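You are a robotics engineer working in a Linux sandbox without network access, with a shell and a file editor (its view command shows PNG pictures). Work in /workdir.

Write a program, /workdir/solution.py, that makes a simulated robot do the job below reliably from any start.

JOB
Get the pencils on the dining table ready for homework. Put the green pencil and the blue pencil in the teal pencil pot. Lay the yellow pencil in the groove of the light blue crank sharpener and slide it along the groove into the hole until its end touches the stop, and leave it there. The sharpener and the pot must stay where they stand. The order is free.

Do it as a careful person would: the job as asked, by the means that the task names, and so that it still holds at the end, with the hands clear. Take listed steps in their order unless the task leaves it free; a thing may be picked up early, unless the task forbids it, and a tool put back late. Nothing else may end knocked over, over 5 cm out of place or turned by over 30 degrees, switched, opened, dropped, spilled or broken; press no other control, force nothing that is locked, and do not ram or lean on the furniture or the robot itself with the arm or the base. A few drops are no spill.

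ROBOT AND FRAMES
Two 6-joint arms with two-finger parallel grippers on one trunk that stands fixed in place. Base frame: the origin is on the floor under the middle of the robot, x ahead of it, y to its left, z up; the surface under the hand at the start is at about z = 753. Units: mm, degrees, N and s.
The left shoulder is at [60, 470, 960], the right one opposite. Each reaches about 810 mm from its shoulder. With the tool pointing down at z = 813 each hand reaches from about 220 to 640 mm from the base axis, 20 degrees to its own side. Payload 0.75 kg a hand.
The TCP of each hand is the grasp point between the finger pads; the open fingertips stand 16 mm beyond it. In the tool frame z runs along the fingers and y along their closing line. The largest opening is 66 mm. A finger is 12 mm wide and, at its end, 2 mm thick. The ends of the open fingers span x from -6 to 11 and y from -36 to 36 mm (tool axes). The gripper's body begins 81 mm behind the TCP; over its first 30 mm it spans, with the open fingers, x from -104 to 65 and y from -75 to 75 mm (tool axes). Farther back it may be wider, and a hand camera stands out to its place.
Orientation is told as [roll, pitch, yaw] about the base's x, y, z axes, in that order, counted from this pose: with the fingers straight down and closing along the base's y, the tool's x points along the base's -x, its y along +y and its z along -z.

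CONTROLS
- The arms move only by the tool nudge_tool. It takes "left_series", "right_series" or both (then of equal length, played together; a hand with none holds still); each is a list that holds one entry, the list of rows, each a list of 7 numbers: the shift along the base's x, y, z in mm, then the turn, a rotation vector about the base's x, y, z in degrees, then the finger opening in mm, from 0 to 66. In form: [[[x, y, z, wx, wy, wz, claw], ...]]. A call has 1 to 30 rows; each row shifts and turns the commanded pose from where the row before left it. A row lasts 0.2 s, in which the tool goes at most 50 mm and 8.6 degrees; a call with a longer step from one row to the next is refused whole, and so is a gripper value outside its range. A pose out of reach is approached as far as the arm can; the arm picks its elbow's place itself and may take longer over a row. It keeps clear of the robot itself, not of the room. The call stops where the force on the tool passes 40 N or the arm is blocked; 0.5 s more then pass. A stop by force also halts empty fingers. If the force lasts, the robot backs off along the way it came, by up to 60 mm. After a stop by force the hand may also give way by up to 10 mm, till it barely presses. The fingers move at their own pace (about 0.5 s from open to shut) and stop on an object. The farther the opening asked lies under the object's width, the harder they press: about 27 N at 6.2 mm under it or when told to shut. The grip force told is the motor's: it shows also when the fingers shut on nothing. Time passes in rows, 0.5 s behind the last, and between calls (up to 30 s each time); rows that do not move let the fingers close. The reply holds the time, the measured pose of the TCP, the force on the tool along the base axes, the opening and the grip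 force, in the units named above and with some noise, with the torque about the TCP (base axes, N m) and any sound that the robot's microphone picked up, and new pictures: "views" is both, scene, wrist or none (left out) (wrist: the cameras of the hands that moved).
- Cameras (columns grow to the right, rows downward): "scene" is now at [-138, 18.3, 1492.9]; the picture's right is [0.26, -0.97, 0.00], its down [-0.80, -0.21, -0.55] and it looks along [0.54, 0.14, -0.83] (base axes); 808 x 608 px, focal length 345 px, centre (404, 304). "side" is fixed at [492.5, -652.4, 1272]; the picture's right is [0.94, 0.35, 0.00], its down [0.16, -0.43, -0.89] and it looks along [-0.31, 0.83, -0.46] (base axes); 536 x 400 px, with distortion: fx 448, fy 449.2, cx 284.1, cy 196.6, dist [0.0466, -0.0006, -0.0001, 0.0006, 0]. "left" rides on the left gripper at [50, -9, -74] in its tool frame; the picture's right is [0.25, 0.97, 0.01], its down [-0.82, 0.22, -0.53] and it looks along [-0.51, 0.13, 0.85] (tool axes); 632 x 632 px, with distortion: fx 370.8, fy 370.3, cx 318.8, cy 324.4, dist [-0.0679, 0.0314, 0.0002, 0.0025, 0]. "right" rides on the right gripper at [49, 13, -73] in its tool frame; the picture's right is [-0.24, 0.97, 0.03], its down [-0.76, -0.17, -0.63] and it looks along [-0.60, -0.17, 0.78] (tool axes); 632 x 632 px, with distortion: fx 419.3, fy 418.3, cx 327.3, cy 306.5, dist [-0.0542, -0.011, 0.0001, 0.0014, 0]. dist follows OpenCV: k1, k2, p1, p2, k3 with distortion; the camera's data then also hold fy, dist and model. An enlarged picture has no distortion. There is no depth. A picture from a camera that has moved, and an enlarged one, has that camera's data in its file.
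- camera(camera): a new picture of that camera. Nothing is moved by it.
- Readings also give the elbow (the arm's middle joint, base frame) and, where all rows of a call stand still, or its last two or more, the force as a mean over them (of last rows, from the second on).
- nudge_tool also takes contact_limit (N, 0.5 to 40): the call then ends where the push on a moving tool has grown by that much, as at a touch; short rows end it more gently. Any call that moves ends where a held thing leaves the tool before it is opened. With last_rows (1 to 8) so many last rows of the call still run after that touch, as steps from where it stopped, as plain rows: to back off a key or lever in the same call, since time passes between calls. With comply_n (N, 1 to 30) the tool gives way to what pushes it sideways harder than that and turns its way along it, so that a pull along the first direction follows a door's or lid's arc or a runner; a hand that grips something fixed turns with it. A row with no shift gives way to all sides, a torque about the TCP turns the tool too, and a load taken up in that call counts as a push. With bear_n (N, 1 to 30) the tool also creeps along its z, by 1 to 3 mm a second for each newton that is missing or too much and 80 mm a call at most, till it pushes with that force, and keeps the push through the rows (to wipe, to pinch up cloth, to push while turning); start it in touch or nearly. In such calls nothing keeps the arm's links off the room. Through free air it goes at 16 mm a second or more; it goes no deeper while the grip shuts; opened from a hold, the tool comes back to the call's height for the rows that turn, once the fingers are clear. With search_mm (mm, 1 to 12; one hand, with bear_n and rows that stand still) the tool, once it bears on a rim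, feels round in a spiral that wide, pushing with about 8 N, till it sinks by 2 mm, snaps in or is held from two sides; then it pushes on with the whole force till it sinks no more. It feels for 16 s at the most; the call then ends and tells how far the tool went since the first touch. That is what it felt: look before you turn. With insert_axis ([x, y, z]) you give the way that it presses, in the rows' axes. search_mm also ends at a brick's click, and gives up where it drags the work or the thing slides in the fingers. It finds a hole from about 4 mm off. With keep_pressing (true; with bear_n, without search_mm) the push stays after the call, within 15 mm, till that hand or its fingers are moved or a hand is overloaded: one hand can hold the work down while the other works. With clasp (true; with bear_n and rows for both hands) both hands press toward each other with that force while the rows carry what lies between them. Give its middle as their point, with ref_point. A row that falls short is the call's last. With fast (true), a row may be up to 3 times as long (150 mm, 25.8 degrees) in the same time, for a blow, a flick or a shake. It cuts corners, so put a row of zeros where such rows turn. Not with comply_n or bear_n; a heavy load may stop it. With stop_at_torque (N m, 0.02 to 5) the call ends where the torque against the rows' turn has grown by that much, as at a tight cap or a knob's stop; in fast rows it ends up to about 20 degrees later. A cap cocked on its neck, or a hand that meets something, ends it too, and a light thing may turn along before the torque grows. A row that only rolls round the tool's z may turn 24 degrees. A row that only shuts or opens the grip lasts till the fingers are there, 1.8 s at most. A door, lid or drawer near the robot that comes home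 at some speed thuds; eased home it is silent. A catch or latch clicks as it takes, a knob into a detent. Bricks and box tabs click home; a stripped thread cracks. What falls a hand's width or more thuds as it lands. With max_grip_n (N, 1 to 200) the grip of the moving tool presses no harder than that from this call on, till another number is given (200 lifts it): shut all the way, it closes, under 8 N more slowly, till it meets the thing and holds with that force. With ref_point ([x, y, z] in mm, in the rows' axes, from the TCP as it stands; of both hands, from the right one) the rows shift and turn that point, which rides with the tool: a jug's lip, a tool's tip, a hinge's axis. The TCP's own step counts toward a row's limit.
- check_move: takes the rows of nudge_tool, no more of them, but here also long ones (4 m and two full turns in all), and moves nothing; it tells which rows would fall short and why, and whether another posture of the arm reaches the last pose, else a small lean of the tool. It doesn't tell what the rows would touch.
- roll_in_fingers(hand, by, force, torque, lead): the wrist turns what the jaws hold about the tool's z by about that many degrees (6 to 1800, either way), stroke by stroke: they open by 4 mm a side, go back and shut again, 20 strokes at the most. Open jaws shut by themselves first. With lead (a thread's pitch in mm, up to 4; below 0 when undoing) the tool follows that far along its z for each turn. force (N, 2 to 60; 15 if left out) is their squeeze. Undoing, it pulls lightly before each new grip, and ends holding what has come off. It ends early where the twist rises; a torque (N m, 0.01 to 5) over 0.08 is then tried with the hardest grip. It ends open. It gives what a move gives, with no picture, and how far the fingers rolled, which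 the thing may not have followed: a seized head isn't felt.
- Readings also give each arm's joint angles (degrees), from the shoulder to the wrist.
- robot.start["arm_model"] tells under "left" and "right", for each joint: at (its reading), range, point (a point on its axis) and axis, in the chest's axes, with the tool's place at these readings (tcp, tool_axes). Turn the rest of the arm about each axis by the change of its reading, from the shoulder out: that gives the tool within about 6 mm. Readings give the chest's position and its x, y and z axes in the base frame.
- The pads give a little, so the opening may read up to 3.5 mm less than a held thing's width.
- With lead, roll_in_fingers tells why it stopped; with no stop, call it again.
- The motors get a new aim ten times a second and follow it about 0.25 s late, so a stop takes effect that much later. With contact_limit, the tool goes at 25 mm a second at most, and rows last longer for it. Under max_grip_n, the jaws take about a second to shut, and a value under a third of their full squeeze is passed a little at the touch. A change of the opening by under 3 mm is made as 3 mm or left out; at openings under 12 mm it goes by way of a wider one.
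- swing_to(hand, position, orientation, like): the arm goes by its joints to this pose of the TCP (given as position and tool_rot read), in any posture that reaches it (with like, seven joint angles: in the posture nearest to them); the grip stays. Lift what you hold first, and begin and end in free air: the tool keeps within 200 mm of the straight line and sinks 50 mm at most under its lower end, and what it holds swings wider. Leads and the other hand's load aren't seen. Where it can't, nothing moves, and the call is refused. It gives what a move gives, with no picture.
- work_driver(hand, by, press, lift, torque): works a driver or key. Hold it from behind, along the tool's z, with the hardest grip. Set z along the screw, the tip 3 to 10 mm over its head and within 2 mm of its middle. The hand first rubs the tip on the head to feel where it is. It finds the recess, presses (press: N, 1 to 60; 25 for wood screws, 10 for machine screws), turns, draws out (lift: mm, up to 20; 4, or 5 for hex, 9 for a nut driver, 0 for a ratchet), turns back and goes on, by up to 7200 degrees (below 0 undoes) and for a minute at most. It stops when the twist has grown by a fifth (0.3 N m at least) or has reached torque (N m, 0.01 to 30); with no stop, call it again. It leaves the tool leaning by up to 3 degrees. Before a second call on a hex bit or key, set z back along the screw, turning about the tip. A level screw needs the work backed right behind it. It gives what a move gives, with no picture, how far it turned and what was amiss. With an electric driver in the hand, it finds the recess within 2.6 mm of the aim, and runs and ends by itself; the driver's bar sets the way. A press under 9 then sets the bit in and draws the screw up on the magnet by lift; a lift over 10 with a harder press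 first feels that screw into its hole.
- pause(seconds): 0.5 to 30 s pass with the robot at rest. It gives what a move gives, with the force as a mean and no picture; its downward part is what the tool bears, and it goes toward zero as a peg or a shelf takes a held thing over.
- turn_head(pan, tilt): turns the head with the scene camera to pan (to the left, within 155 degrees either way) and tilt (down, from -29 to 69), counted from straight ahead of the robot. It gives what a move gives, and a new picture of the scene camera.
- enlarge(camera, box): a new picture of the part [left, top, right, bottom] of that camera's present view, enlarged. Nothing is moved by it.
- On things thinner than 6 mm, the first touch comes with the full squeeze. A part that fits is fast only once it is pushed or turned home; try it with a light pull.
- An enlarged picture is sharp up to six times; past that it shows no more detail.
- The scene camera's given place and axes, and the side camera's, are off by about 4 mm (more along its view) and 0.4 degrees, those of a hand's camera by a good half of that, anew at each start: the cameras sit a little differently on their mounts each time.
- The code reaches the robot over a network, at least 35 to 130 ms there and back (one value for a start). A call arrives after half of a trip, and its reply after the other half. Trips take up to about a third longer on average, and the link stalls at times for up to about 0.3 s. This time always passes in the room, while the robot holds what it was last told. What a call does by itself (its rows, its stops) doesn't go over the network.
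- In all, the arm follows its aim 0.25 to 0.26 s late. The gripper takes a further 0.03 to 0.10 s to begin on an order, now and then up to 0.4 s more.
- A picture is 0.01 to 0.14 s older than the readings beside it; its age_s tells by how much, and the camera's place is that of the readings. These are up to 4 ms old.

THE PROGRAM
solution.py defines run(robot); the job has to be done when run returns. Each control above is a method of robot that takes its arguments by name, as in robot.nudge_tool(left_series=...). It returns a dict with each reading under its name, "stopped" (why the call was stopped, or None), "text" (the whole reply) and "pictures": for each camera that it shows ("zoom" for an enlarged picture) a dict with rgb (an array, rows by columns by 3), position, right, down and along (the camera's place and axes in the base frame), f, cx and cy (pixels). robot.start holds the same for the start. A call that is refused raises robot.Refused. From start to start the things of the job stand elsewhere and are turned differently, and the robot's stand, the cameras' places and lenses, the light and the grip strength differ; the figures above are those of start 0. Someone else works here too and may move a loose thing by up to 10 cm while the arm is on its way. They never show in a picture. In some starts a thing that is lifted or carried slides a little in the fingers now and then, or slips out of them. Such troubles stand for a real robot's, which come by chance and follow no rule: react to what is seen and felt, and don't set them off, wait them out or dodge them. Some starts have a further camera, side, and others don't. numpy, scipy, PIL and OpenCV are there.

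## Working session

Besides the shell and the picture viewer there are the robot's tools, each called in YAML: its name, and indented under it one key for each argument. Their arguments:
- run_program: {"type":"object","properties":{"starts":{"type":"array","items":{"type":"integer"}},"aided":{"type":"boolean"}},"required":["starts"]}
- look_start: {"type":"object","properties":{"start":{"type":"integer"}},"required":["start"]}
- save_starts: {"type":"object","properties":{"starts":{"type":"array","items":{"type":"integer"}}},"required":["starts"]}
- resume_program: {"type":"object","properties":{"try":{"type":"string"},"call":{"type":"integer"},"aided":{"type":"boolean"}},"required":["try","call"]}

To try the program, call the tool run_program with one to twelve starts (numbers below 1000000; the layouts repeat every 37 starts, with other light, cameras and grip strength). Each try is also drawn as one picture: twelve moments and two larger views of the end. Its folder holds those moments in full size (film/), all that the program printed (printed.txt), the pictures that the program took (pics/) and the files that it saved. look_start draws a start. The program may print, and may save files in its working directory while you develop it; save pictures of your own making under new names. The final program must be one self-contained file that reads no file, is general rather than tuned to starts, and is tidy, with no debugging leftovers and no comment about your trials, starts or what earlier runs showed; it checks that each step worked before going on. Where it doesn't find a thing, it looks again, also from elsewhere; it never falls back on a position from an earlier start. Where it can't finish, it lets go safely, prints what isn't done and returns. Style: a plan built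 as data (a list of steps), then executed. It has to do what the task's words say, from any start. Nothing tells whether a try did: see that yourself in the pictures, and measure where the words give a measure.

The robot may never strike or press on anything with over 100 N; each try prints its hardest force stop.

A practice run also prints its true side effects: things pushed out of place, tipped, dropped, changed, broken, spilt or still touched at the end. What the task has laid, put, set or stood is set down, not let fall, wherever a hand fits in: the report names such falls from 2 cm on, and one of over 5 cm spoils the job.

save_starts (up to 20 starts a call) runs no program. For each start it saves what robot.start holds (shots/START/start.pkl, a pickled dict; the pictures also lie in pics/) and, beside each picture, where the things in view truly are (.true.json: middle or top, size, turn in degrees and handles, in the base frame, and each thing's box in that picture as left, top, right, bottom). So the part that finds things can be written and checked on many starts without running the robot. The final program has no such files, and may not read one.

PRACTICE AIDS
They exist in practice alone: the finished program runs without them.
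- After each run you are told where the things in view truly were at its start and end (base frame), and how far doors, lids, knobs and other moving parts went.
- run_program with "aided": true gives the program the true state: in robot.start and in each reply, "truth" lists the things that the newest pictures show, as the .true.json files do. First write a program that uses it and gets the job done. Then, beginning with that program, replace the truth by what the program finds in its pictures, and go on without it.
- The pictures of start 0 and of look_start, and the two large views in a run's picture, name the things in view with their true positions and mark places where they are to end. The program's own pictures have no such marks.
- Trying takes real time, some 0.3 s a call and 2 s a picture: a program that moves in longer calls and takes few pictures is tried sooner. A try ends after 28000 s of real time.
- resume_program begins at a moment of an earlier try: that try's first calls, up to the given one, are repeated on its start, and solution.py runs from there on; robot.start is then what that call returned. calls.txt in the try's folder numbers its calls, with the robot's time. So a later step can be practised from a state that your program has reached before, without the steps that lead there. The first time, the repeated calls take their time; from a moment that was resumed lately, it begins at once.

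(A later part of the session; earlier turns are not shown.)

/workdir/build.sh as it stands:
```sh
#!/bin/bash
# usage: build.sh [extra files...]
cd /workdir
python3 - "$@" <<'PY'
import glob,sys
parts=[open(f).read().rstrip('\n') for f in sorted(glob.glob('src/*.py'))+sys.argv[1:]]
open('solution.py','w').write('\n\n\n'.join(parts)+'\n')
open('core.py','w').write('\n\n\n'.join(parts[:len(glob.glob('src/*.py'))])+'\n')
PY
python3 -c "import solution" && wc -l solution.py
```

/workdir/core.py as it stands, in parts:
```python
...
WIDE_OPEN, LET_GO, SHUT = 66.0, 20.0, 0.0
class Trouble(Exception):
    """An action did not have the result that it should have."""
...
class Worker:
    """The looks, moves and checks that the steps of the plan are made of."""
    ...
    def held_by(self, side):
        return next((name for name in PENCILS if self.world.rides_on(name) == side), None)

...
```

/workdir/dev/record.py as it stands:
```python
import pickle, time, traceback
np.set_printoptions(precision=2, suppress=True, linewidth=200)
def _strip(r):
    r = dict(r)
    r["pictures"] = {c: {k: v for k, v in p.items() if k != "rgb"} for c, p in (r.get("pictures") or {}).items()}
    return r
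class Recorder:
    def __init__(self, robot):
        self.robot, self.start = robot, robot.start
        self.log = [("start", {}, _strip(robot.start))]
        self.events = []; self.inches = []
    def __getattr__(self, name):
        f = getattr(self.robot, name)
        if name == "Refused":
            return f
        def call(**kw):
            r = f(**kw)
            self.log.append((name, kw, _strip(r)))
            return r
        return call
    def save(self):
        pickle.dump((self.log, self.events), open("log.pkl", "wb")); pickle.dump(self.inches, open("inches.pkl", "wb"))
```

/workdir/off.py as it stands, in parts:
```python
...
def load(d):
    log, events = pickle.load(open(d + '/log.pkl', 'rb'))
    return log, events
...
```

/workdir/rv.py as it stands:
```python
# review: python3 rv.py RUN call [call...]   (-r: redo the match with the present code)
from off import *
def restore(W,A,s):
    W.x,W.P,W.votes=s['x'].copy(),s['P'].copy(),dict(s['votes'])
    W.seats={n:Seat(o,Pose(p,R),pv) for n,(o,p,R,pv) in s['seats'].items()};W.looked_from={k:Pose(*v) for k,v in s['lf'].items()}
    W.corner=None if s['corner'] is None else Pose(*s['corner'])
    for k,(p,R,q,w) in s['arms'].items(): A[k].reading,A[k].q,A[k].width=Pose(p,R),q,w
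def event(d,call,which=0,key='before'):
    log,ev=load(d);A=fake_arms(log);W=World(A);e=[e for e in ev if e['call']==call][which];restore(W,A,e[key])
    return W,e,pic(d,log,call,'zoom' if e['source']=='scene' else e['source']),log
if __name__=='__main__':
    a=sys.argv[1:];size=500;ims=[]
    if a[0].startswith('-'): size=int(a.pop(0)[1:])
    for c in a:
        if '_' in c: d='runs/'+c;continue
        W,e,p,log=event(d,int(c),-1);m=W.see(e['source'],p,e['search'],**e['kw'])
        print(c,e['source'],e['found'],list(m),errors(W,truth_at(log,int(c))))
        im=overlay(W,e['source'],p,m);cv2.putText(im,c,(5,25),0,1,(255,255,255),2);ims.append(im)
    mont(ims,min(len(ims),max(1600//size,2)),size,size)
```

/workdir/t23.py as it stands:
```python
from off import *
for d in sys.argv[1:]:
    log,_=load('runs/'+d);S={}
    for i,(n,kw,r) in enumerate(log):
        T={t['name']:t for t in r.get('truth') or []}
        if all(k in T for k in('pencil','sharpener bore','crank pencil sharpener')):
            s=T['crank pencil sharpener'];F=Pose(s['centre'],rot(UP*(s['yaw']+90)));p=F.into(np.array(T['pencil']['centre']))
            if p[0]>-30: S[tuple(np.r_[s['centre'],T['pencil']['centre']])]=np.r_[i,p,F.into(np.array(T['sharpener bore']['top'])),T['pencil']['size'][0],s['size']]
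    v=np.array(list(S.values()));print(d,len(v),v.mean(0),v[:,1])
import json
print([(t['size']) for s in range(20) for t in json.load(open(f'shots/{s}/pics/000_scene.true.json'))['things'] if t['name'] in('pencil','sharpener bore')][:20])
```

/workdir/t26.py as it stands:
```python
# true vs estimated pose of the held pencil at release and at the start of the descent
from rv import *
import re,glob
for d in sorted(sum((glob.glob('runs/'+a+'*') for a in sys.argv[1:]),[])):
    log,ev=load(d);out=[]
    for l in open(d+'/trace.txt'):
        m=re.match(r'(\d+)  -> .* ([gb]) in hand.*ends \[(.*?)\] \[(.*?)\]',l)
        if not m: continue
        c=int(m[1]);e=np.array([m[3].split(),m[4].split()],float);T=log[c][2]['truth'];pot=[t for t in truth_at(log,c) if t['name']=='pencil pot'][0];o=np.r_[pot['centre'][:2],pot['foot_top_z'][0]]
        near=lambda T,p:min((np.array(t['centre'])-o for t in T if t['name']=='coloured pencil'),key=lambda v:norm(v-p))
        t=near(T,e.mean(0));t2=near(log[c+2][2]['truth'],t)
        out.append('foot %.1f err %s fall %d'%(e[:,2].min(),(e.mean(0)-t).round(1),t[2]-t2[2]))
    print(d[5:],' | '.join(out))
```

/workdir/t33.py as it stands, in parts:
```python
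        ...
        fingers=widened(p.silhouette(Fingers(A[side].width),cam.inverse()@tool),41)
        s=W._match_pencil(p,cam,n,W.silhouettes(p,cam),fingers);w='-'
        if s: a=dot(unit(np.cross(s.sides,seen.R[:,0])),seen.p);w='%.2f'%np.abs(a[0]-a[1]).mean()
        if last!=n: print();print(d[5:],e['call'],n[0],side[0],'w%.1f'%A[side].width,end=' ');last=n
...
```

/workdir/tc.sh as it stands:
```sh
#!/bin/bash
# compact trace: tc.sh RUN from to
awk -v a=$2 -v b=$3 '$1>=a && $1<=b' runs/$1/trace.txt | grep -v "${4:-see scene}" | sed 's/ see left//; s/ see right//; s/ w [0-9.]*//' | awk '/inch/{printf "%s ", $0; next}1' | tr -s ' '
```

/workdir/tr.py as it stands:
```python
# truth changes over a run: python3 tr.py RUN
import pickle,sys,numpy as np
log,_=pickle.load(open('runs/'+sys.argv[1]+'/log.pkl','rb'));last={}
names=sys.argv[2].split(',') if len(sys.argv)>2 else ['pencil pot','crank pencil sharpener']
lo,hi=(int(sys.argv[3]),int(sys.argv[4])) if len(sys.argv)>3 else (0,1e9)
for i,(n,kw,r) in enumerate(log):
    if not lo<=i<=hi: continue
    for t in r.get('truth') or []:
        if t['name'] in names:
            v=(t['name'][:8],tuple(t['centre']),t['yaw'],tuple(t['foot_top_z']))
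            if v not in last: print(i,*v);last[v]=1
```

```bash
cd /workdir; ./tc.sh 019_start15 12 34; python3 tr.py 019_start15 "coloured pencil,pencil pot" 0 34; echo; ./tc.sh 019_start17 10 32; python3 tr.py 019_start17 "coloured pencil,pencil pot" 0 32; python3 tr.py 019_start17 "pencil pot"; python3 t26.py 019; python3 t23.py $(cd runs; ls -d 019*)
```

```text
12 pick_up blue left point [23. -0. 0. -0.] o20 c1.1
14 b tipz 44.5 b [108.1 -7.5 41.4]
15 inch [ -8.3 -1.8 -20.5] miss [ 0.1 0.7 -0.7] 16 b tipz 23.8 b [107.6 -0.4 20.4] y [-43.4 30.8 20.4]
17 inch [ -0.6 -0.7 -12.7] miss [ 0.2 -0.3 1. ] 18 b tipz 12.1 b [106.8 -0.2 8.6] y [-44.3 31. 8.6]
18 lower_to left
19 inch [-0.2 0.2 -7.2] miss [ 0.2 -0. -0.2] 20 inch [-0.3 -0. -4.5] miss [-0.1 -0.1 -0.9] 20 -> tipz -0.7 b [106.9 0.2 -4.1] y [-44.1 31.4 -4.1]
23 b tipz 32.0 b in hand [106.9 0.6 -1.7] pitch -18.7 yaw -0.0 y [-45.2 31.7 28.6]
23 put_down blue pot
25 TROUBLE the left arm was stopped: stopped in row 6 (left hand): the held thing left the tool; the commanded pose is now the measured one
25 let_go
26 survey
34 -> {'green': 'table', 'blue': 'table', 'yellow': 'table'}
0 coloured (397.0, -79.0, 761.0) -118.0 (757.0, 765.0)
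0 pencil p (464.0, 62.0, 805.0) -91.0 (757.0, 853.0)
0 coloured (262.0, 46.0, 761.0) 92.0 (757.0, 765.0)
21 coloured (262.0, 46.0, 761.0) 93.0 (757.0, 765.0)
22 coloured (262.0, 47.0, 779.0) 92.0 (758.0, 800.0)
25 coloured (266.0, 91.0, 761.0) 94.0 (757.0, 765.0)

11 rspgby tipz 166.6
12 pick_up blue right point [23. -0. 0. -0.] o20 c1.0
14 gby tipz 43.3 b [106.5 0.1 39.9]
15 inch [ 0. 0.6 -19.2] miss [-1.1 0. -0.6] 16 gby tipz 23.1 b [107.3 1.2 19.6]
17 inch [ 1.2 0.2 -11.9] miss [-0.8 -1. -0.5] 18 by tipz 10.7 b [106.4 1. 7.3]
18 lower_to right
19 inch [ 0.6 0.8 -6.3] miss [1.3 2.4 0.5] 20 inch [-1.2 -2.4 -4.8] miss [ 0. 0.2 -0.6] 20 -> tipz -0.4 b [107.3 -0.1 -3.9]
23 TROUBLE the right arm was stopped: stopped in row 1 (right hand): the held thing left the tool; the commanded pose is now the measured one
23 let_go
24 survey
32 -> {'green': 'table', 'blue': 'table', 'yellow': 'table'}
0 coloured (379.0, -63.0, 750.0) -63.0 (747.0, 754.0)
0 pencil p (449.0, -56.0, 794.0) 97.0 (747.0, 842.0)
0 coloured (292.0, -38.0, 750.0) 107.0 (747.0, 754.0)
22 coloured (292.0, -37.0, 785.0) 107.0 (781.0, 789.0)
23 coloured (291.0, -32.0, 750.0) 107.0 (747.0, 754.0)
0 pencil p (449.0, -56.0, 794.0) 97.0 (747.0, 842.0)
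55 pencil p (448.0, -55.0, 794.0) 96.0 (747.0, 842.0)
56 pencil p (448.0, -54.0, 794.0) 96.0 (747.0, 842.0)
019_start13 foot 10.6 err [-0.1  0.5 -0.5] fall 8 | foot 10.0 err [ 0.7 -1.5 -1.2] fall 8
019_start14 foot 10.4 err [0.1 0.3 1.2] fall 8 | foot 13.0 err [-0.3 -0.2 -1.2] fall 10
019_start15 foot 8.7 err [2.  0.4 0.4] fall 6 | foot 12.0 err [-2.7  0.2 -2.2] fall 10
019_start16 foot 11.8 err [ 0.8 -0.9  2.5] fall 6 | foot 10.0 err [ 0.9 -1.   0.8] fall 6
019_start17 foot 12.1 err [ 1.1 -1.4  0.7] fall 8 | foot 10.6 err [2.9 0.7 0.3] fall 9
019_start18 foot 10.9 err [-0.5 -0.7  1.7] fall 6 | foot 9.3 err [0.6 1.1 2.2] fall 6
019_start19 foot 7.8 err [ 1.5 -1.3  1.6] fall 4 | foot 9.4 err [1.1 0.8 2.2] fall 4
019_start39 foot 9.2 err [0.6 0.4 3. ] fall 3 | foot 11.4 err [2.2 0.8 2.2] fall 7
019_start4 foot 10.7 err [-3.4  0.2  1.3] fall 6 | foot 12.6 err [-0.   0.8  0.3] fall 9
019_start40 foot 12.5 err [-0.2 -0.9  0.3] fall 8 | foot 11.6 err [ 0.1 -0.7  0.3] fall 6
019_start6 foot 10.6 err [-1.8  0.9  1.1] fall 6 | foot 7.7 err [3.2 2.  0.4] fall 5
019_start7 foot 8.1 err [-0.3  0.4 -0. ] fall 4 | foot 9.9 err [ 0.7 -0.6  1.5] fall 7
019_start13 7 [103.   -23.11 -38.6  -12.71 -21.     0.37   0.   104.    80.   165.   100.  ] [-22.65 -20.55 -19.55 -28.   -25.   -23.   -23.  ]
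019_start14 3 [137.33 -24.19   0.05   4.   -21.87   0.34   0.   104.    80.   165.   100.  ] [-25.18 -24.19 -23.19]
019_start15 4 [123.   -24.3   -0.8    4.   -21.29   0.04   0.   104.    80.   165.   100.  ] [-25.93 -24.73 -23.76 -22.79]
019_start16 4 [177.5  -25.78  -1.55   4.   -22.     0.38   0.   104.    80.   165.   100.  ] [-28.03 -26.03 -25.03 -24.03]
019_start17 6 [129.17 -24.81   1.14   3.   -21.5    0.     0.   104.    80.   165.   100.  ] [-28.13 -25.92 -24.03 -23.08 -24.03 -23.7 ]
019_start18 7 [120.71  -2.47 -54.3  -13.14 -22.2   -0.09   0.   104.    80.   165.   100.  ] [ 26.73  27.72  27.44 -26.03 -25.04 -24.04 -24.04]
019_start19 7 [130.   -25.42 -47.92 -12.29 -21.95  -0.3    0.   104.    80.   165.   100.  ] [-25.61 -26.5  -25.4  -28.16 -25.07 -24.08 -23.08]
019_start39 4 [134.5  -24.45   0.42   4.   -21.1   -0.61   0.   104.    80.   165.   100.  ] [-27.2  -25.   -22.79 -22.79]
019_start4 4 [128.25 -24.57  -0.72   3.   -21.02   0.1    0.   104.    80.   165.   100.  ] [-28.07 -24.07 -23.07 -23.07]
019_start40 3 [131.67 -25.01  -0.56   4.   -22.01  -0.62   0.   104.    80.   165.   100.  ] [-27.01 -24.01 -24.01]
019_start6 4 [134.75 -23.8    1.33   3.   -21.58   0.52   0.   104.    80.   165.   100.  ] [-24.93 -23.74 -22.77 -23.74]
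019_start7 5 [130.4  -25.02  -0.31   4.   -21.22  -0.11   0.   104.    80.   165.   100.  ] [-28.01 -26.02 -24.02 -23.02 -24.02]
[[104.0, 7.0, 7.0], [14.0, 112.0], [104.0, 7.0, 7.0], [14.0, 112.0], [104.0, 7.0, 7.0], [14.0, 112.0], [104.0, 7.0, 7.0], [14.0, 112.0], [104.0, 7.0, 7.0], [14.0, 112.0], [104.0, 7.0, 7.0], [14.0, 112.0], [104.0, 7.0, 7.0], [14.0, 112.0], [104.0, 7.0, 7.0], [14.0, 112.0], [104.0, 7.0, 7.0], [14.0, 112.0], [104.0, 7.0, 7.0], [14.0, 112.0]]
```

```bash
cd /workdir && cat > dev/drop.py <<'EOF'
TRIES = 8
_rng = np.random.default_rng(int(time.time() * 1000) % 100000); _drops = {"green": 1, "blue": 1, "yellow": 2}
_travel = Worker.travel
def travel(self, side, target, opening):
    name = self.held_by(side)
    if not name or not _drops[name]:
        return _travel(self, side, target, opening)
    _drops[name] -= 1
    arm = self.arms[side]; send = arm._send
    def cut(poses, rest, **k):
        n = int(len(poses) * _rng.uniform(0.35, 1.0)) + 1
        del arm._send
        send(poses[:n], 0); arm.opening = 20; send([], 2); arm.opening = SHUT; send([], 5)
        raise Trouble(f"test drop of {name} at {n}/{len(poses)}")
    arm._send = cut
    _travel(self, side, target, opening)
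Worker.travel = travel
EOF
./build.sh dev/record.py dev/hook.py dev/drop.py
```

```text
1839 solution.py
```

run_program:
  starts: [37,38,41,42,43,44,45,47]
  aided: true

```text
start 37: the program ran to its end; ended at 455 s after 257 calls; force stops 0; side effects: blunt pencil was dropped, not set down; crayon was dropped, not set down; picture: runs/020_start37/film.png
truly, at the start (base frame, mm): coloured pencil middle [411.0, -106.0, 756.0], turned 126.0 degrees; pencil pot middle [402.0, 11.0, 800.0], turned -25.0 degrees; coloured pencil middle [336.0, -84.0, 756.0], turned -106.0 degrees; pencil middle [415.0, 116.0, 756.0], turned -53.0 degrees; sharpener bore top [422.0, 210.0, 803.0], turned -101.0 degrees; crank pencil sharpener middle [443.0, 206.0, 803.0], turned -101.0 degrees; sharpener crank middle [546.0, 186.0, 793.0], turned to -0.0 degrees (shut 0.0, open 360.0)
truly, at the end (base frame, mm): coloured pencil middle [392.0, 24.0, 818.0], turned -90.0 degrees; pencil pot middle [402.0, 11.0, 800.0], turned -25.0 degrees; coloured pencil middle [417.0, 19.0, 818.0], turned 174.0 degrees; pencil middle [422.0, 211.0, 806.0], turned -11.0 degrees; sharpener bore top [424.0, 210.0, 803.0], turned -101.0 degrees; crank pencil sharpener middle [445.0, 206.0, 803.0], turned -101.0 degrees
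truly, parts that move: sharpener crank turns from 0 (shut) to 360 (open) degrees: -0 at the start, -0 to -0 on the way, -0 at the end
put the blue pencil in the pot
  test drop of blue at 21/51
put the blue pencil in the pot
put the green pencil in the pot
  test drop of green at 23/36
put the green pencil in the pot
lay the yellow pencil in the groove
  test drop of yellow at 9/16
lay the yellow pencil in the groove
  test drop of yellow at 7/15
lay the yellow pencil in the groove
slide the yellow pencil to the stop
All done.

start 38: the program ran to its end; ended at 407 s after 251 calls; force stops 0; side effects: crayon was dropped, not set down; blunt pencil was dropped, not set down; crayon was dropped, not set down; picture: runs/020_start38/film.png
truly, at the start (base frame, mm): coloured pencil middle [430.0, -181.0, 744.0], turned -90.0 degrees; pencil pot middle [499.0, -79.0, 788.0], turned -85.0 degrees; coloured pencil middle [383.0, -141.0, 744.0], turned -67.0 degrees; pencil middle [469.0, -16.0, 744.0], turned 168.0 degrees; sharpener bore top [466.0, 138.0, 790.0], turned -101.0 degrees; crank pencil sharpener middle [487.0, 134.0, 790.0], turned -101.0 degrees; sharpener crank middle [591.0, 114.0, 781.0], turned to -0.0 degrees (shut 0.0, open 360.0)
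truly, at the end (base frame, mm): coloured pencil middle [507.0, -88.0, 804.0], turned -21.0 degrees; pencil pot middle [500.0, -79.0, 788.0], turned -85.0 degrees; coloured pencil middle [514.0, -77.0, 806.0], turned -14.0 degrees; pencil middle [466.0, 138.0, 794.0], turned -10.0 degrees; sharpener bore top [467.0, 137.0, 790.0], turned -101.0 degrees
truly, parts that move: sharpener crank turns from 0 (shut) to 360 (open) degrees: -0 at the start, -0 to -0 on the way, -0 at the end
put the green pencil in the pot
  test drop of green at 16/32
put the blue pencil in the pot
  test drop of blue at 13/30
put the blue pencil in the pot
put the green pencil in the pot
lay the yellow pencil in the groove
  test drop of yellow at 59/59
lay the yellow pencil in the groove
  test drop of yellow at 11/22
lay the yellow pencil in the groove
slide the yellow pencil to the stop
All done.

start 41: the program ran to its end; ended at 738 s after 432 calls; force stops 0; side effects: none; picture: runs/020_start41/film.png
truly, at the start (base frame, mm): coloured pencil middle [355.0, -188.0, 749.0], turned -151.0 degrees; pencil pot middle [434.0, -81.0, 793.0], turned -105.0 degrees; coloured pencil middle [298.0, 37.0, 749.0], turned 93.0 degrees; pencil middle [352.0, 6.0, 749.0], turned 88.0 degrees; sharpener bore top [413.0, 123.0, 796.0], turned -87.0 degrees; crank pencil sharpener middle [434.0, 124.0, 796.0], turned -87.0 degrees; sharpener crank middle [540.0, 130.0, 786.0], turned to -0.0 degrees (shut 0.0, open 360.0)
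truly, at the end (base frame, mm): coloured pencil middle [386.0, -42.0, 812.0], turned -57.0 degrees; pencil pot middle [401.0, -47.0, 793.0], turned -96.0 degrees; coloured pencil middle [396.0, -34.0, 810.0], turned -44.0 degrees; pencil middle [407.0, 120.0, 799.0], turned 2.0 degrees; sharpener bore top [425.0, 123.0, 796.0], turned -86.0 degrees
truly, parts that move: sharpener crank turns from 0 (shut) to 360 (open) degrees: -0 at the start, -0 to -0 on the way, 0 at the end
put the blue pencil in the pot
  test drop of blue at 16/39
put the green pencil in the pot
  test drop of green at 17/33
put the green pencil in the pot
put the blue pencil in the pot
put the green pencil in the pot
lay the yellow pencil in the groove
  test drop of yellow at 17/42
lay the yellow pencil in the groove
  test drop of yellow at 12/14
slide the yellow pencil to the stop
  the yellow pencil has not reached the stop
slide the yellow pencil to the stop
  the yellow pencil has not reached the stop
slide the yellow pencil to the stop
  the yellow pencil has not reached the stop
put the green pencil in the pot
put the green pencil in the pot
put the green pencil in the pot
put the green pencil in the pot
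put the green pencil in the pot
lay the yellow pencil in the groove
lay the yellow pencil in the groove
lay the yellow pencil in the groove
lay the yellow pencil in the groove
lay the yellow pencil in the groove
lay the yellow pencil in the groove
Not done: put the green pencil in the pot; lay the yellow pencil in the groove; slide the yellow pencil to the stop

start 42: the program ran to its end; ended at 360 s after 223 calls; force stops 0; side effects: none; picture: runs/020_start42/film.png
truly, at the start (base frame, mm): coloured pencil middle [442.0, -235.0, 758.0], turned -104.0 degrees; pencil pot middle [533.0, -146.0, 802.0], turned -90.0 degrees; coloured pencil middle [339.0, -213.0, 758.0], turned 90.0 degrees; pencil middle [400.0, 10.0, 758.0], turned -115.0 degrees; sharpener bore top [525.0, 42.0, 804.0], turned -106.0 degrees; crank pencil sharpener middle [546.0, 36.0, 804.0], turned -106.0 degrees
truly, at the end (base frame, mm): coloured pencil middle [542.0, -153.0, 818.0], turned -23.0 degrees; pencil pot middle [533.0, -147.0, 802.0], turned -90.0 degrees; coloured pencil middle [548.0, -144.0, 819.0], turned -29.0 degrees; pencil middle [524.0, 43.0, 808.0], turned -16.0 degrees; sharpener bore top [526.0, 42.0, 804.0], turned -106.0 degrees
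truly, parts that move: sharpener crank turns from 0 (shut) to 360 (open) degrees: -0 at the start, -0 to -0 on the way, -0 at the end
put the blue pencil in the pot
  test drop of blue at 11/24
put the green pencil in the pot
  test drop of green at 30/32
put the blue pencil in the pot
lay the yellow pencil in the groove
  test drop of yellow at 35/56
lay the yellow pencil in the groove
  test drop of yellow at 11/20
lay the yellow pencil in the groove
slide the yellow pencil to the stop
All done.

start 43: the program ran to its end; ended at 660 s after 357 calls; force stops 0; side effects: crayon on the floor; picture: runs/020_start43/film.png
truly, at the start (base frame, mm): coloured pencil middle [435.0, -163.0, 745.0], turned -120.0 degrees; pencil pot middle [484.0, -38.0, 789.0], turned 121.0 degrees; coloured pencil middle [356.0, 8.0, 745.0], turned -27.0 degrees; pencil middle [425.0, 92.0, 745.0], turned -2.0 degrees; sharpener bore top [457.0, 190.0, 792.0], turned -102.0 degrees; crank pencil sharpener middle [478.0, 185.0, 792.0], turned -102.0 degrees; sharpener crank middle [582.0, 164.0, 782.0], turned to -0.0 degrees (shut 0.0, open 360.0)
truly, at the end (base frame, mm): 
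truly, parts that move: sharpener crank turns from 0 (shut) to 360 (open) degrees: -0 at the start, -0 to -0 on the way, -0 at the end
put the green pencil in the pot
  test drop of green at 23/37
put the blue pencil in the pot
  test drop of blue at 20/33
lay the yellow pencil in the groove
  test drop of yellow at 12/15
slide the yellow pencil to the stop
put the blue pencil in the pot
put the green pencil in the pot
  the green pencil is nowhere to be seen
put the green pencil in the pot
  the green pencil is nowhere to be seen
put the green pencil in the pot
  the green pencil is nowhere to be seen
put the green pencil in the pot
  the green pencil is nowhere to be seen
put the green pencil in the pot
  the green pencil is nowhere to be seen
put the green pencil in the pot
  the green pencil is nowhere to be seen
put the green pencil in the pot
  the green pencil is nowhere to be seen
Not done: put the green pencil in the pot

start 44: the program ran to its end; ended at 510 s after 322 calls; force stops 0; side effects: blunt pencil was dropped, not set down; crayon was dropped, not set down; picture: runs/020_start44/film.png
truly, at the start (base frame, mm): coloured pencil middle [451.0, -170.0, 746.0], turned 74.0 degrees; pencil pot middle [542.0, -9.0, 790.0], turned -88.0 degrees; coloured pencil middle [365.0, -101.0, 746.0], turned 115.0 degrees; pencil middle [460.0, 65.0, 746.0], turned 108.0 degrees; sharpener bore top [485.0, 188.0, 792.0], turned -93.0 degrees; crank pencil sharpener middle [506.0, 187.0, 792.0], turned -93.0 degrees; sharpener crank middle [612.0, 182.0, 783.0], turned to -0.0 degrees (shut 0.0, open 360.0)
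truly, at the end (base frame, mm): coloured pencil middle [529.0, 10.0, 808.0], turned 65.0 degrees; pencil pot middle [531.0, -6.0, 790.0], turned -90.0 degrees; coloured pencil middle [537.0, 6.0, 807.0], turned 67.0 degrees; pencil middle [484.0, 189.0, 796.0], turned -2.0 degrees; sharpener bore top [486.0, 188.0, 792.0], turned -93.0 degrees
truly, parts that move: sharpener crank turns from 0 (shut) to 360 (open) degrees: -0 at the start, -0 to -0 on the way, -0 at the end
put the blue pencil in the pot
  test drop of blue at 10/25
put the green pencil in the pot
  test drop of green at 26/50
put the blue pencil in the pot
put the green pencil in the pot
  something holds the green pencil up
lay the yellow pencil in the groove
  test drop of yellow at 12/30
put the green pencil in the pot
lay the yellow pencil in the groove
  test drop of yellow at 33/45
lay the yellow pencil in the groove
slide the yellow pencil to the stop
All done.

start 45: the program ran to its end; ended at 439 s after 273 calls; force stops 0; side effects: blunt pencil was dropped, not set down; picture: runs/020_start45/film.png
truly, at the start (base frame, mm): coloured pencil middle [345.0, -167.0, 748.0], turned 50.0 degrees; pencil pot middle [472.0, -85.0, 792.0], turned -104.0 degrees; coloured pencil middle [297.0, 2.0, 748.0], turned -93.0 degrees; pencil middle [399.0, -15.0, 748.0], turned -125.0 degrees; sharpener bore top [434.0, 126.0, 795.0], turned -106.0 degrees; crank pencil sharpener middle [455.0, 120.0, 795.0], turned -106.0 degrees; sharpener crank middle [557.0, 91.0, 785.0], turned to -0.0 degrees (shut 0.0, open 360.0)
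truly, at the end (base frame, mm): coloured pencil middle [486.0, -92.0, 810.0], turned 177.0 degrees; pencil pot middle [473.0, -85.0, 792.0], turned -104.0 degrees; coloured pencil middle [471.0, -66.0, 812.0], turned 74.0 degrees; pencil middle [423.0, 127.0, 798.0], turned -18.0 degrees; sharpener bore top [440.0, 123.0, 795.0], turned -105.0 degrees
truly, parts that move: sharpener crank turns from 0 (shut) to 360 (open) degrees: -0 at the start, -0 to -0 on the way, 0 at the end
put the blue pencil in the pot
  the blue pencil is not where it was
put the blue pencil in the pot
  test drop of blue at 15/28
put the blue pencil in the pot
put the green pencil in the pot
  test drop of green at 20/31
put the green pencil in the pot
lay the yellow pencil in the groove
  test drop of yellow at 38/51
lay the yellow pencil in the groove
  test drop of yellow at 48/50
slide the yellow pencil to the stop
  the yellow pencil has not reached the stop
lay the yellow pencil in the groove
lay the yellow pencil in the groove
lay the yellow pencil in the groove
lay the yellow pencil in the groove
lay the yellow pencil in the groove
lay the yellow pencil in the groove
Not done: lay the yellow pencil in the groove; slide the yellow pencil to the stop

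start 47: the program ran to its end; ended at 656 s after 353 calls; force stops 0; side effects: crayon on the floor; picture: runs/020_start47/film.png
truly, at the start (base frame, mm): coloured pencil middle [484.0, -212.0, 758.0], turned 33.0 degrees; pencil pot middle [499.0, -124.0, 802.0], turned -150.0 degrees; coloured pencil middle [382.0, -16.0, 758.0], turned 125.0 degrees; pencil middle [369.0, 105.0, 758.0], turned 58.0 degrees; sharpener bore top [499.0, 168.0, 804.0], turned -104.0 degrees; crank pencil sharpener middle [519.0, 163.0, 804.0], turned -104.0 degrees; sharpener crank middle [622.0, 137.0, 795.0], turned to -0.0 degrees (shut 0.0, open 360.0)
truly, at the end (base frame, mm): coloured pencil middle [624.0, -134.0, 8.0], turned -104.0 degrees; pencil pot middle [499.0, -124.0, 802.0], turned -149.0 degrees; coloured pencil middle [511.0, -125.0, 818.0], turned -32.0 degrees; pencil middle [498.0, 168.0, 808.0], turned -14.0 degrees; sharpener bore top [500.0, 168.0, 804.0], turned -104.0 degrees
truly, parts that move: sharpener crank turns from 0 (shut) to 360 (open) degrees: -0 at the start, -0 to -0 on the way, -0 at the end
lay the yellow pencil in the groove
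  test drop of yellow at 20/22
slide the yellow pencil to the stop
put the green pencil in the pot
  test drop of green at 14/35
put the blue pencil in the pot
  test drop of blue at 16/39
put the blue pencil in the pot
put the green pencil in the pot
  the green pencil is nowhere to be seen
put the green pencil in the pot
  the green pencil is nowhere to be seen
put the green pencil in the pot
  the green pencil is nowhere to be seen
put the green pencil in the pot
  the green pencil is nowhere to be seen
put the green pencil in the pot
  the green pencil is nowhere to be seen
put the green pencil in the pot
  the green pencil is nowhere to be seen
put the green pencil in the pot
  the green pencil is nowhere to be seen
Not done: put the green pencil in the pot
```

```bash
cd /workdir && python3 tr.py 020_start41 "pencil pot"; python3 tr.py 020_start44 "pencil pot"; grep "TROUBLE\|put_down\|pick_up\|-> {" runs/020_start41/trace.txt | cut -c1-100 | head -34
```

```text
0 pencil p (434.0, -81.0, 793.0) -105.0 (746.0, 841.0)
92 pencil p (430.0, -82.0, 800.0) -108.0 (731.0, 869.0)
93 pencil p (427.0, -76.0, 800.0) -107.0 (732.0, 869.0)
94 pencil p (418.0, -70.0, 801.0) -100.0 (732.0, 869.0)
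95 pencil p (401.0, -47.0, 793.0) -96.0 (746.0, 841.0)
0 pencil p (542.0, -9.0, 790.0) -88.0 (742.0, 838.0)
130 pencil p (541.0, -9.0, 790.0) -88.0 (742.0, 838.0)
132 pencil p (533.0, -6.0, 790.0) -90.0 (742.0, 838.0)
134 pencil p (532.0, -6.0, 790.0) -90.0 (742.0, 838.0)
138 pencil p (531.0, -6.0, 790.0) -90.0 (742.0, 838.0)
9  -> {'green': 'table', 'blue': 'table', 'yellow': 'table'}
12 pick_up blue left point [23. -0.  0. 12.] o20 c0.5
25 put_down blue pot
29 TROUBLE test drop of blue at 16/39
37  -> {'green': 'table', 'blue': 'table', 'yellow': None}
41 pick_up green right point [ 23. -10.   0.  -0.] o20 c2.4
52 put_down green pot
56 TROUBLE test drop of green at 17/33
65  -> {'green': 'table', 'blue': 'table', 'yellow': None}
69 pick_up green right point [23. -0.  0. -0.] o20 c0.9
81 put_down green pot
103  -> {'green': 'table', 'blue': 'table', 'yellow': None}
107 pick_up blue right tail [12. -0.  0. -0.] o20 c1.4
119 put_down blue pot
138  -> {'green': 'table', 'blue': 'pot', 'yellow': 'table'}
141 pick_up green right tail [12. -0.  0. -0.] o20 c1.5
152 put_down green pot
171  -> {'green': None, 'blue': 'pot', 'yellow': 'table'}
174 pick_up yellow left point [14. -0.  0. 18.] o20 c7.5
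186 put_down yellow table
190 TROUBLE test drop of yellow at 17/42
197  -> {'green': None, 'blue': 'pot', 'yellow': 'table'}
201 pick_up yellow left tail [12. -0.  0.  5.] o20 c3.2
213 put_down yellow sharpener
217 TROUBLE test drop of yellow at 12/14
224  -> {'green': None, 'blue': 'pot', 'yellow': 'sharpener'}
246 TROUBLE the yellow pencil has not reached the stop
253  -> {'green': None, 'blue': 'pot', 'yellow': 'sharpener'}
267 TROUBLE the yellow pencil has not reached the stop
274  -> {'green': None, 'blue': 'pot', 'yellow': 'sharpener'}
288 TROUBLE the yellow pencil has not reached the stop
295  -> {'green': None, 'blue': 'pot', 'yellow': None}
314  -> {'green': None, 'blue': 'pot', 'yellow': None}
333  -> {'green': None, 'blue': 'pot', 'yellow': None}
```

```bash
cd /workdir && ./tc.sh 020_start41 78 96; python3 tr.py 020_start41 "coloured pencil" 78 96; ./tc.sh 020_start44 120 139; python3 tr.py 020_start44 "coloured pencil" 120 139; python3 rv.py -520 020_start41 81 86 87 89 020_start44 128 129
```

```text
78 inch [-1. -2.2 -1.9] miss [ 0.4 -0.4 -0.2] 78 -> tipz -0.0 g [106.6 0.6 -3.5]
81 gb tipz 31.2 g in hand [104.9 0.6 -0.1] pitch -13.7 yaw 1.2
81 put_down green pot
84 sg tipz 212.7 g in hand [105.2 0.7 1.8] pitch -22.0 yaw 1.5 ends [ 9.8 8.4 113. ] [ 3.6 30.3 241. ]
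86 inch [-1.5 2.5 -2.2] miss [ 1.7 -0.2 0.5] 87 sg tipz 212.0 g in hand [105.7 0.6 1.8] pitch -25.5 yaw 1.9 ends [ 8.9 18.9 110.9] [ 5.3 29.5 240.4]
88 inch [ 1. -0.5 -1.2] miss [ 0.8 -1.7 -6.6] 89 sg tipz 198.9 g in hand [105.6 0.7 3.2] pitch -22.7 yaw 1.7 ends [ 14.4 -13.7 102.9] [ 3.8 32.2 224.1]
90 inch [-1.3 -0.9 3.5] miss [ 0.6 0.3 -1. ] 91 sg tipz 202.3 g in hand [105.4 0.9 4.2] pitch -21.3 yaw 1.5 ends [ 14.5 -9.8 105.5] [ 3.2 32.9 227.8]
92 lower_to right
93 inch [-2.3 1. -9.8] miss [ 2.4 -1.6 2.2] 94 inch [-2.6 1.5 -8.7] miss [ 1. 0.7 -0.1] 94 -> tipz 107.6 g in hand [105.4 0.9 4.2] pitch -21.3 yaw 1.5 ends [14.2 -6.8 9.9] [ 4. 31.7 133.6]
96 survey
78 coloured (363.0, -145.0, 749.0) -166.0 (746.0, 753.0)
78 coloured (303.0, -39.0, 753.0) 31.0 (746.0, 761.0)
79 coloured (363.0, -146.0, 749.0) -166.0 (746.0, 753.0)
80 coloured (364.0, -150.0, 775.0) -166.0 (765.0, 786.0)
83 coloured (442.0, -73.0, 924.0) 101.0 (861.0, 987.0)
84 coloured (442.0, -73.0, 924.0) 101.0 (861.0, 986.0)
86 coloured (442.0, -69.0, 923.0) 100.0 (860.0, 986.0)
88 coloured (444.0, -83.0, 913.0) 100.0 (855.0, 970.0)
90 coloured (444.0, -81.0, 915.0) 102.0 (857.0, 974.0)
91 coloured (444.0, -81.0, 915.0) 102.0 (856.0, 974.0)
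92 coloured (449.0, -97.0, 849.0) 104.0 (807.0, 892.0)
93 coloured (450.0, -98.0, 843.0) 103.0 (802.0, 884.0)
94 coloured (449.0, -98.0, 837.0) 103.0 (799.0, 874.0)
95 coloured (460.0, -110.0, 749.0) 103.0 (746.0, 753.0)
122 g tipz 215.8 g in hand [98. -0.2 3.8] pitch -42.8 yaw -0.5 ends [ 21.4 -15.6 123.6] [ 2.2 -11.4 252.1]
125 pg tipz 207.4 g in hand [94. -0.4 6.2] pitch -42.3 yaw -0.5 ends [ -9.4 4.9 116.8] [ 9.4 -5.3 245. ]
128 g tipz 201.0 g in hand [88.2 -0.4 7.9] pitch -40.6 yaw -0.3 ends [ -2.9 2.2 115.9] [ 7.8 -1.6 245.4]
130 inch [ 0. -0.3 -4. ] miss [-2.3 0.8 -4. ] 131 pg tipz 192.8 g in hand [86.2 -0.4 8.2] pitch -39.0 yaw -0.4 ends [-12. 3.7 109.7] [ 9.3 -1.6 237.9]
132 lower_to left
133 inch [ 0.2 0.4 -7.7] miss [ 1.3 -1.6 7.2] 133 -> tipz 105.2 g in hand [86.2 -0.4 8.2] pitch -39.0 yaw -0.4 ends [-8.3 0.7 22. ] [ 10. -4. 150.7]
133 TROUBLE something holds the green pencil up
133 let_go
135 put_down green table
139 gy tipz 38.3 g in hand [84.5 -0.5 6.5] pitch -32.2 yaw -0.3
120 coloured (534.0, 16.0, 946.0) -122.0 (904.0, 988.0)
120 coloured (548.0, 3.0, 807.0) 68.0 (746.0, 868.0)
121 coloured (548.0, -23.0, 920.0) 153.0 (855.0, 986.0)
124 coloured (532.0, -4.0, 912.0) -27.0 (848.0, 975.0)
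125 coloured (532.0, -4.0, 912.0) -27.0 (849.0, 975.0)
127 coloured (534.0, -8.0, 906.0) -17.0 (841.0, 970.0)
128 coloured (534.0, -8.0, 905.0) -17.0 (841.0, 970.0)
130 coloured (529.0, -6.0, 897.0) -15.0 (833.0, 961.0)
130 coloured (547.0, 4.0, 807.0) 68.0 (747.0, 868.0)
131 coloured (547.0, 4.0, 807.0) 68.0 (746.0, 868.0)
132 coloured (528.0, -7.0, 810.0) -16.0 (746.0, 874.0)
132 coloured (539.0, 6.0, 807.0) 68.0 (746.0, 868.0)
133 coloured (529.0, -8.0, 810.0) -17.0 (746.0, 874.0)
134 coloured (528.0, -8.0, 901.0) -16.0 (837.0, 965.0)
134 coloured (537.0, 7.0, 807.0) 68.0 (746.0, 868.0)
135 coloured (527.0, -7.0, 896.0) -17.0 (832.0, 959.0)
137 coloured (465.0, -36.0, 978.0) -172.0 (972.0, 984.0)
138 coloured (455.0, -41.0, 792.0) -180.0 (775.0, 809.0)
138 coloured (537.0, 6.0, 807.0) 68.0 (746.0, 868.0)
81 right ['green', 'blue'] ['green', 'blue'] s(-4.9 1.7 1.1 |0.2) p(-3.9 2.7 1.1) g(-7.1 3.0 -6.0 |0.8) b(-25.2 -8.4 -2.5 |4.4)Traceback (most recent call last):
  File "/workdir/rv.py", line 16, in <module>
    W,e,p,log=event(d,int(c),-1);m=W.see(e['source'],p,e['search'],**e['kw'])
              ~~~~~^^^^^^^^^^^^^
  File "/workdir/rv.py", line 9, in event
    log,ev=load(d);A=fake_arms(log);W=World(A);e=[e for e in ev if e['call']==call][which];restore(W,A,e[key])
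                                                 ~~~~~~~~~~~~~~~~~~~~~~~~~~~~~~~~~~^^^^^^^
IndexError: list index out of range
```

```bash
cd /workdir && python3 rv.py -400 020_start41 81 84 85 89 020_start44 122 123 128 129
```

```text
81 right ['green', 'blue'] ['green', 'blue'] s(-4.9 1.7 1.1 |0.2) p(-3.9 2.7 1.1) g(-7.1 3.0 -6.0 |0.8) b(-25.2 -8.4 -2.5 |4.4)
84 right ['sharpener', 'green'] ['sharpener', 'green'] s(-4.9 1.6 1.1 |0.2) p(-4.0 2.6 1.1) g(-5.3 14.0 0.1 |4.8) b(-1.6 1.9 -2.4 |-1.2)
85 scene ['pot', 'green'] ['pot', 'green'] s(-4.7 1.7 1.0 |0.2) p(-3.8 2.7 1.0) g(-2.0 2.3 -1.3 |4.6) b(-1.5 1.9 -2.5 |-1.2)
89 right ['sharpener', 'green'] ['sharpener', 'green'] s(-4.6 1.8 1.1 |0.2) p(-3.8 2.6 1.1) g(-4.7 13.9 -2.4 |3.0) b(-1.6 1.9 -2.4 |-1.2)
122 left ['green'] ['green'] s(-0.7 3.0 2.4 |0.7) p(0.4 3.2 2.4) b(8.8 5.4 2.5 |30.7) g(6.3 3.8 12.2 |14.7) y(1.0 1.7 1.8 |0.3)
123 scene ['pot', 'green'] ['pot', 'green'] s(-0.5 3.1 2.3 |0.7) p(0.6 3.3 2.3) b(9.0 5.5 2.4 |30.7) g(6.3 3.4 12.8 |16.0) y(1.2 1.8 1.8 |0.3)
128 left ['green'] ['green'] s(-0.6 2.9 2.9 |0.7) p(0.7 3.1 2.9) b(9.0 5.3 3.0 |30.7) g(11.1 2.4 20.5 |-2.5) y(1.1 1.5 2.3 |0.4)
129 scene ['pot', 'green'] ['pot', 'green'] s(-0.2 2.8 2.8 |0.7) p(1.0 3.0 2.8) b(9.4 5.2 2.9 |30.7) g(10.7 2.2 21.1 |-3.6) y(1.5 1.5 2.2 |0.3)
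```

View /workdir/my/m.png

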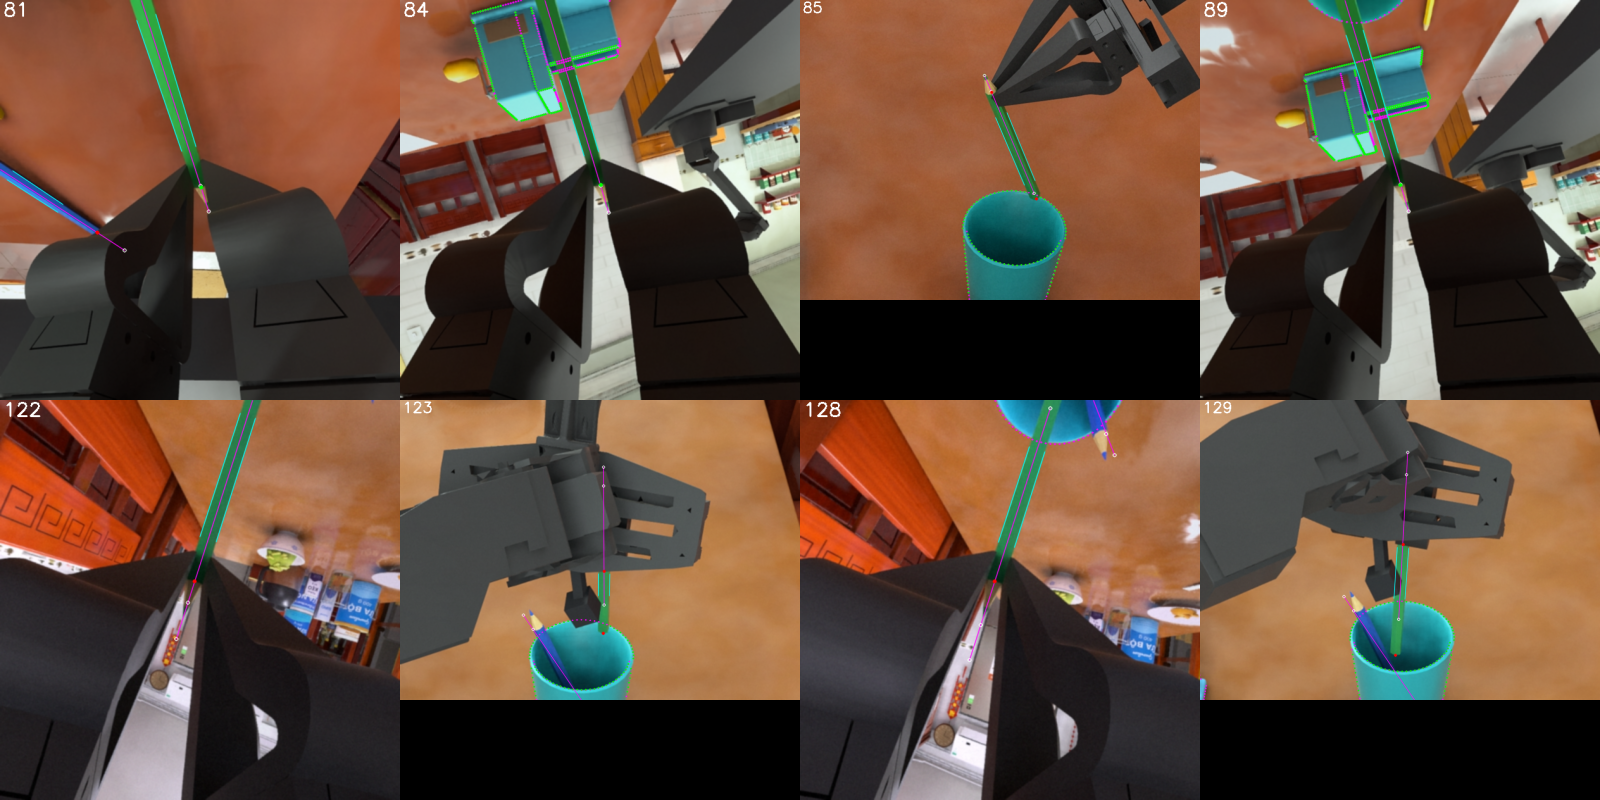

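```bash
cd /workdir && sed -i 's/s=W._match_pencil(p,cam,n,/s=W._match_pencil(side,p,n,/' t33.py && sed -i "s/w='%.2f'%np.abs(a\[0\]-a\[1\]).mean()/w='%.2f %.2f'%tuple(np.abs(a[0]-a[1]))/" t33.py && python3 t33.py 020_start41 020_start44 | cut -c1-230; python3 - <<'EOF'
import pickle,glob
for d in sorted(glob.glob('/workdir/runs/020*')):
    log,_=pickle.load(open(d+'/log.pkl','rb'))
    print(d[-7:],[(t['name'][:5],t['size']) for t in log[0][2]['truth'] if 'size' in t and 'crank ' not in t['name'][6:]][:6])
EOF
python3 t32.py 020_start41:81:green 020_start41:89:green
```

```text
020_start41 25 b l w6.2 (44 24|+0 +0|8.03 8.05)
020_start41 52 g r w6.2 (45 14|-0 +2|8.00 7.92)
020_start41 81 g r w6.2 (45 20|-3 +7|7.84 7.37)(45 24|-5 +10|7.66 7.70)(44 26|-5 +11|7.67 7.93)(45 26|-5 +11|7.45 8.11)(45 26|-5 +10|7.54 8.11)
020_start41 119 b r w6.2 (56 10|+0 +2|8.13 8.02)(57 8|-1 +3|8.10 7.95)(58 9|-1 +1|7.96 7.93)
020_start41 152 g r w6.2 (56 15|+0 +0|7.99 7.94)(57 18|-1 +1|7.99 7.94)(58 19|-2 +0|7.95 7.97)
020_start41 186 y l w6.2 (38 27|+1 +0|8.05 8.07)
020_start41 213 y l w6.2 (44 22|-1 +2|7.45 7.55)
020_start44 26 b r w6.2 (45 25|+1 -1|8.18 8.11)
020_start44 56 g r w6.2 (55 26|-0 +0|8.02 8.08)
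020_start44 86 b r w6.2 (45 23|+1 +1|8.17 8.12)(47 23|-1 +2|8.18 8.13)(46 24|+0 -0|8.06 8.08)
020_start44 118 g l w6.2 (42 32|-2 +5|7.73 7.52)(36 44|-11 -1|7.98 7.51)(36 43|-16 -2|7.96 7.57)(36 44|-20 -5|8.00 7.72)(35 44|-21 -7|7.83 7.69)(41 37|-25 -3|8.22 7.75)(40 39|-4 +7|7.92 7.71)(38 41|-3 +7|7.97 7.80)(38 42|-1 +4|7.6
020_start44 174 y l w6.2 (37 6|-2 +1|8.09 8.07)
020_start44 202 g r w6.2 (44 25|-1 +4|7.51 7.72)(43 33|-4 +6|7.93 7.44)(43 35|-3 +2|7.22 8.00)(44 35|-2 -0|7.20 7.75)
020_start44 240 y l w6.2 (23 14|+2 +0|8.11 8.12)
020_start44 270 y l w6.2 (48 19|+0 +0|8.15 8.19)(49 19|-1 +0|8.02 8.16)(50 19|-1 -0|8.08 8.15)
start37 [('colou', [130.0, 7.0, 7.0]), ('penci', [74.0, 74.0, 95.0]), ('colou', [130.0, 7.0, 7.0]), ('penci', [104.0, 7.0, 7.0]), ('sharp', [14.0, 112.0]), ('crank', [80.0, 165.0, 100.0])]
start38 [('colou', [130.0, 7.0, 7.0]), ('penci', [74.0, 74.0, 95.0]), ('colou', [130.0, 7.0, 7.0]), ('penci', [104.0, 7.0, 7.0]), ('sharp', [14.0, 112.0]), ('crank', [80.0, 165.0, 100.0])]
start41 [('colou', [130.0, 7.0, 7.0]), ('penci', [74.0, 74.0, 95.0]), ('colou', [130.0, 7.0, 7.0]), ('penci', [104.0, 7.0, 7.0]), ('sharp', [14.0, 112.0]), ('crank', [80.0, 165.0, 100.0])]
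start42 [('colou', [130.0, 7.0, 7.0]), ('penci', [74.0, 74.0, 95.0]), ('colou', [130.0, 7.0, 7.0]), ('penci', [104.0, 7.0, 7.0]), ('sharp', [14.0, 112.0]), ('crank', [80.0, 165.0, 100.0])]
start43 [('colou', [130.0, 7.0, 7.0]), ('penci', [74.0, 74.0, 95.0]), ('colou', [130.0, 7.0, 7.0]), ('penci', [104.0, 7.0, 7.0]), ('sharp', [14.0, 112.0]), ('crank', [80.0, 165.0, 100.0])]
start44 [('colou', [130.0, 7.0, 7.0]), ('penci', [74.0, 74.0, 95.0]), ('colou', [130.0, 7.0, 7.0]), ('penci', [104.0, 7.0, 7.0]), ('sharp', [14.0, 112.0]), ('crank', [80.0, 165.0, 100.0])]
start45 [('colou', [130.0, 7.0, 7.0]), ('penci', [74.0, 74.0, 95.0]), ('colou', [130.0, 7.0, 7.0]), ('penci', [104.0, 7.0, 7.0]), ('sharp', [14.0, 112.0]), ('crank', [80.0, 165.0, 100.0])]
start47 [('colou', [130.0, 7.0, 7.0]), ('penci', [74.0, 74.0, 95.0]), ('colou', [130.0, 7.0, 7.0]), ('penci', [104.0, 7.0, 7.0]), ('sharp', [14.0, 112.0]), ('crank', [80.0, 165.0, 100.0])]
020_start41:81:green ['green', 'blue']
  line self.wood.append(beyond / (max(left, right) + 1) - 1.1) area 8517.0 half 18.2 clean 530 [False  True] [-1.1   1.45]
020_start41:89:green ['sharpener', 'green']
  line self.wood.append(beyond / (max(left, right) + 1) - 1.1) area 8060.0 half 18.3 clean 249 [ True False] [ 2.25 -1.1 ]
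  line if np.ptp(extent) < 3 * half: area 186 half 8.1 clean None  
  line if np.ptp(extent) < 3 * half: area 68 half 4.6 clean None  
```

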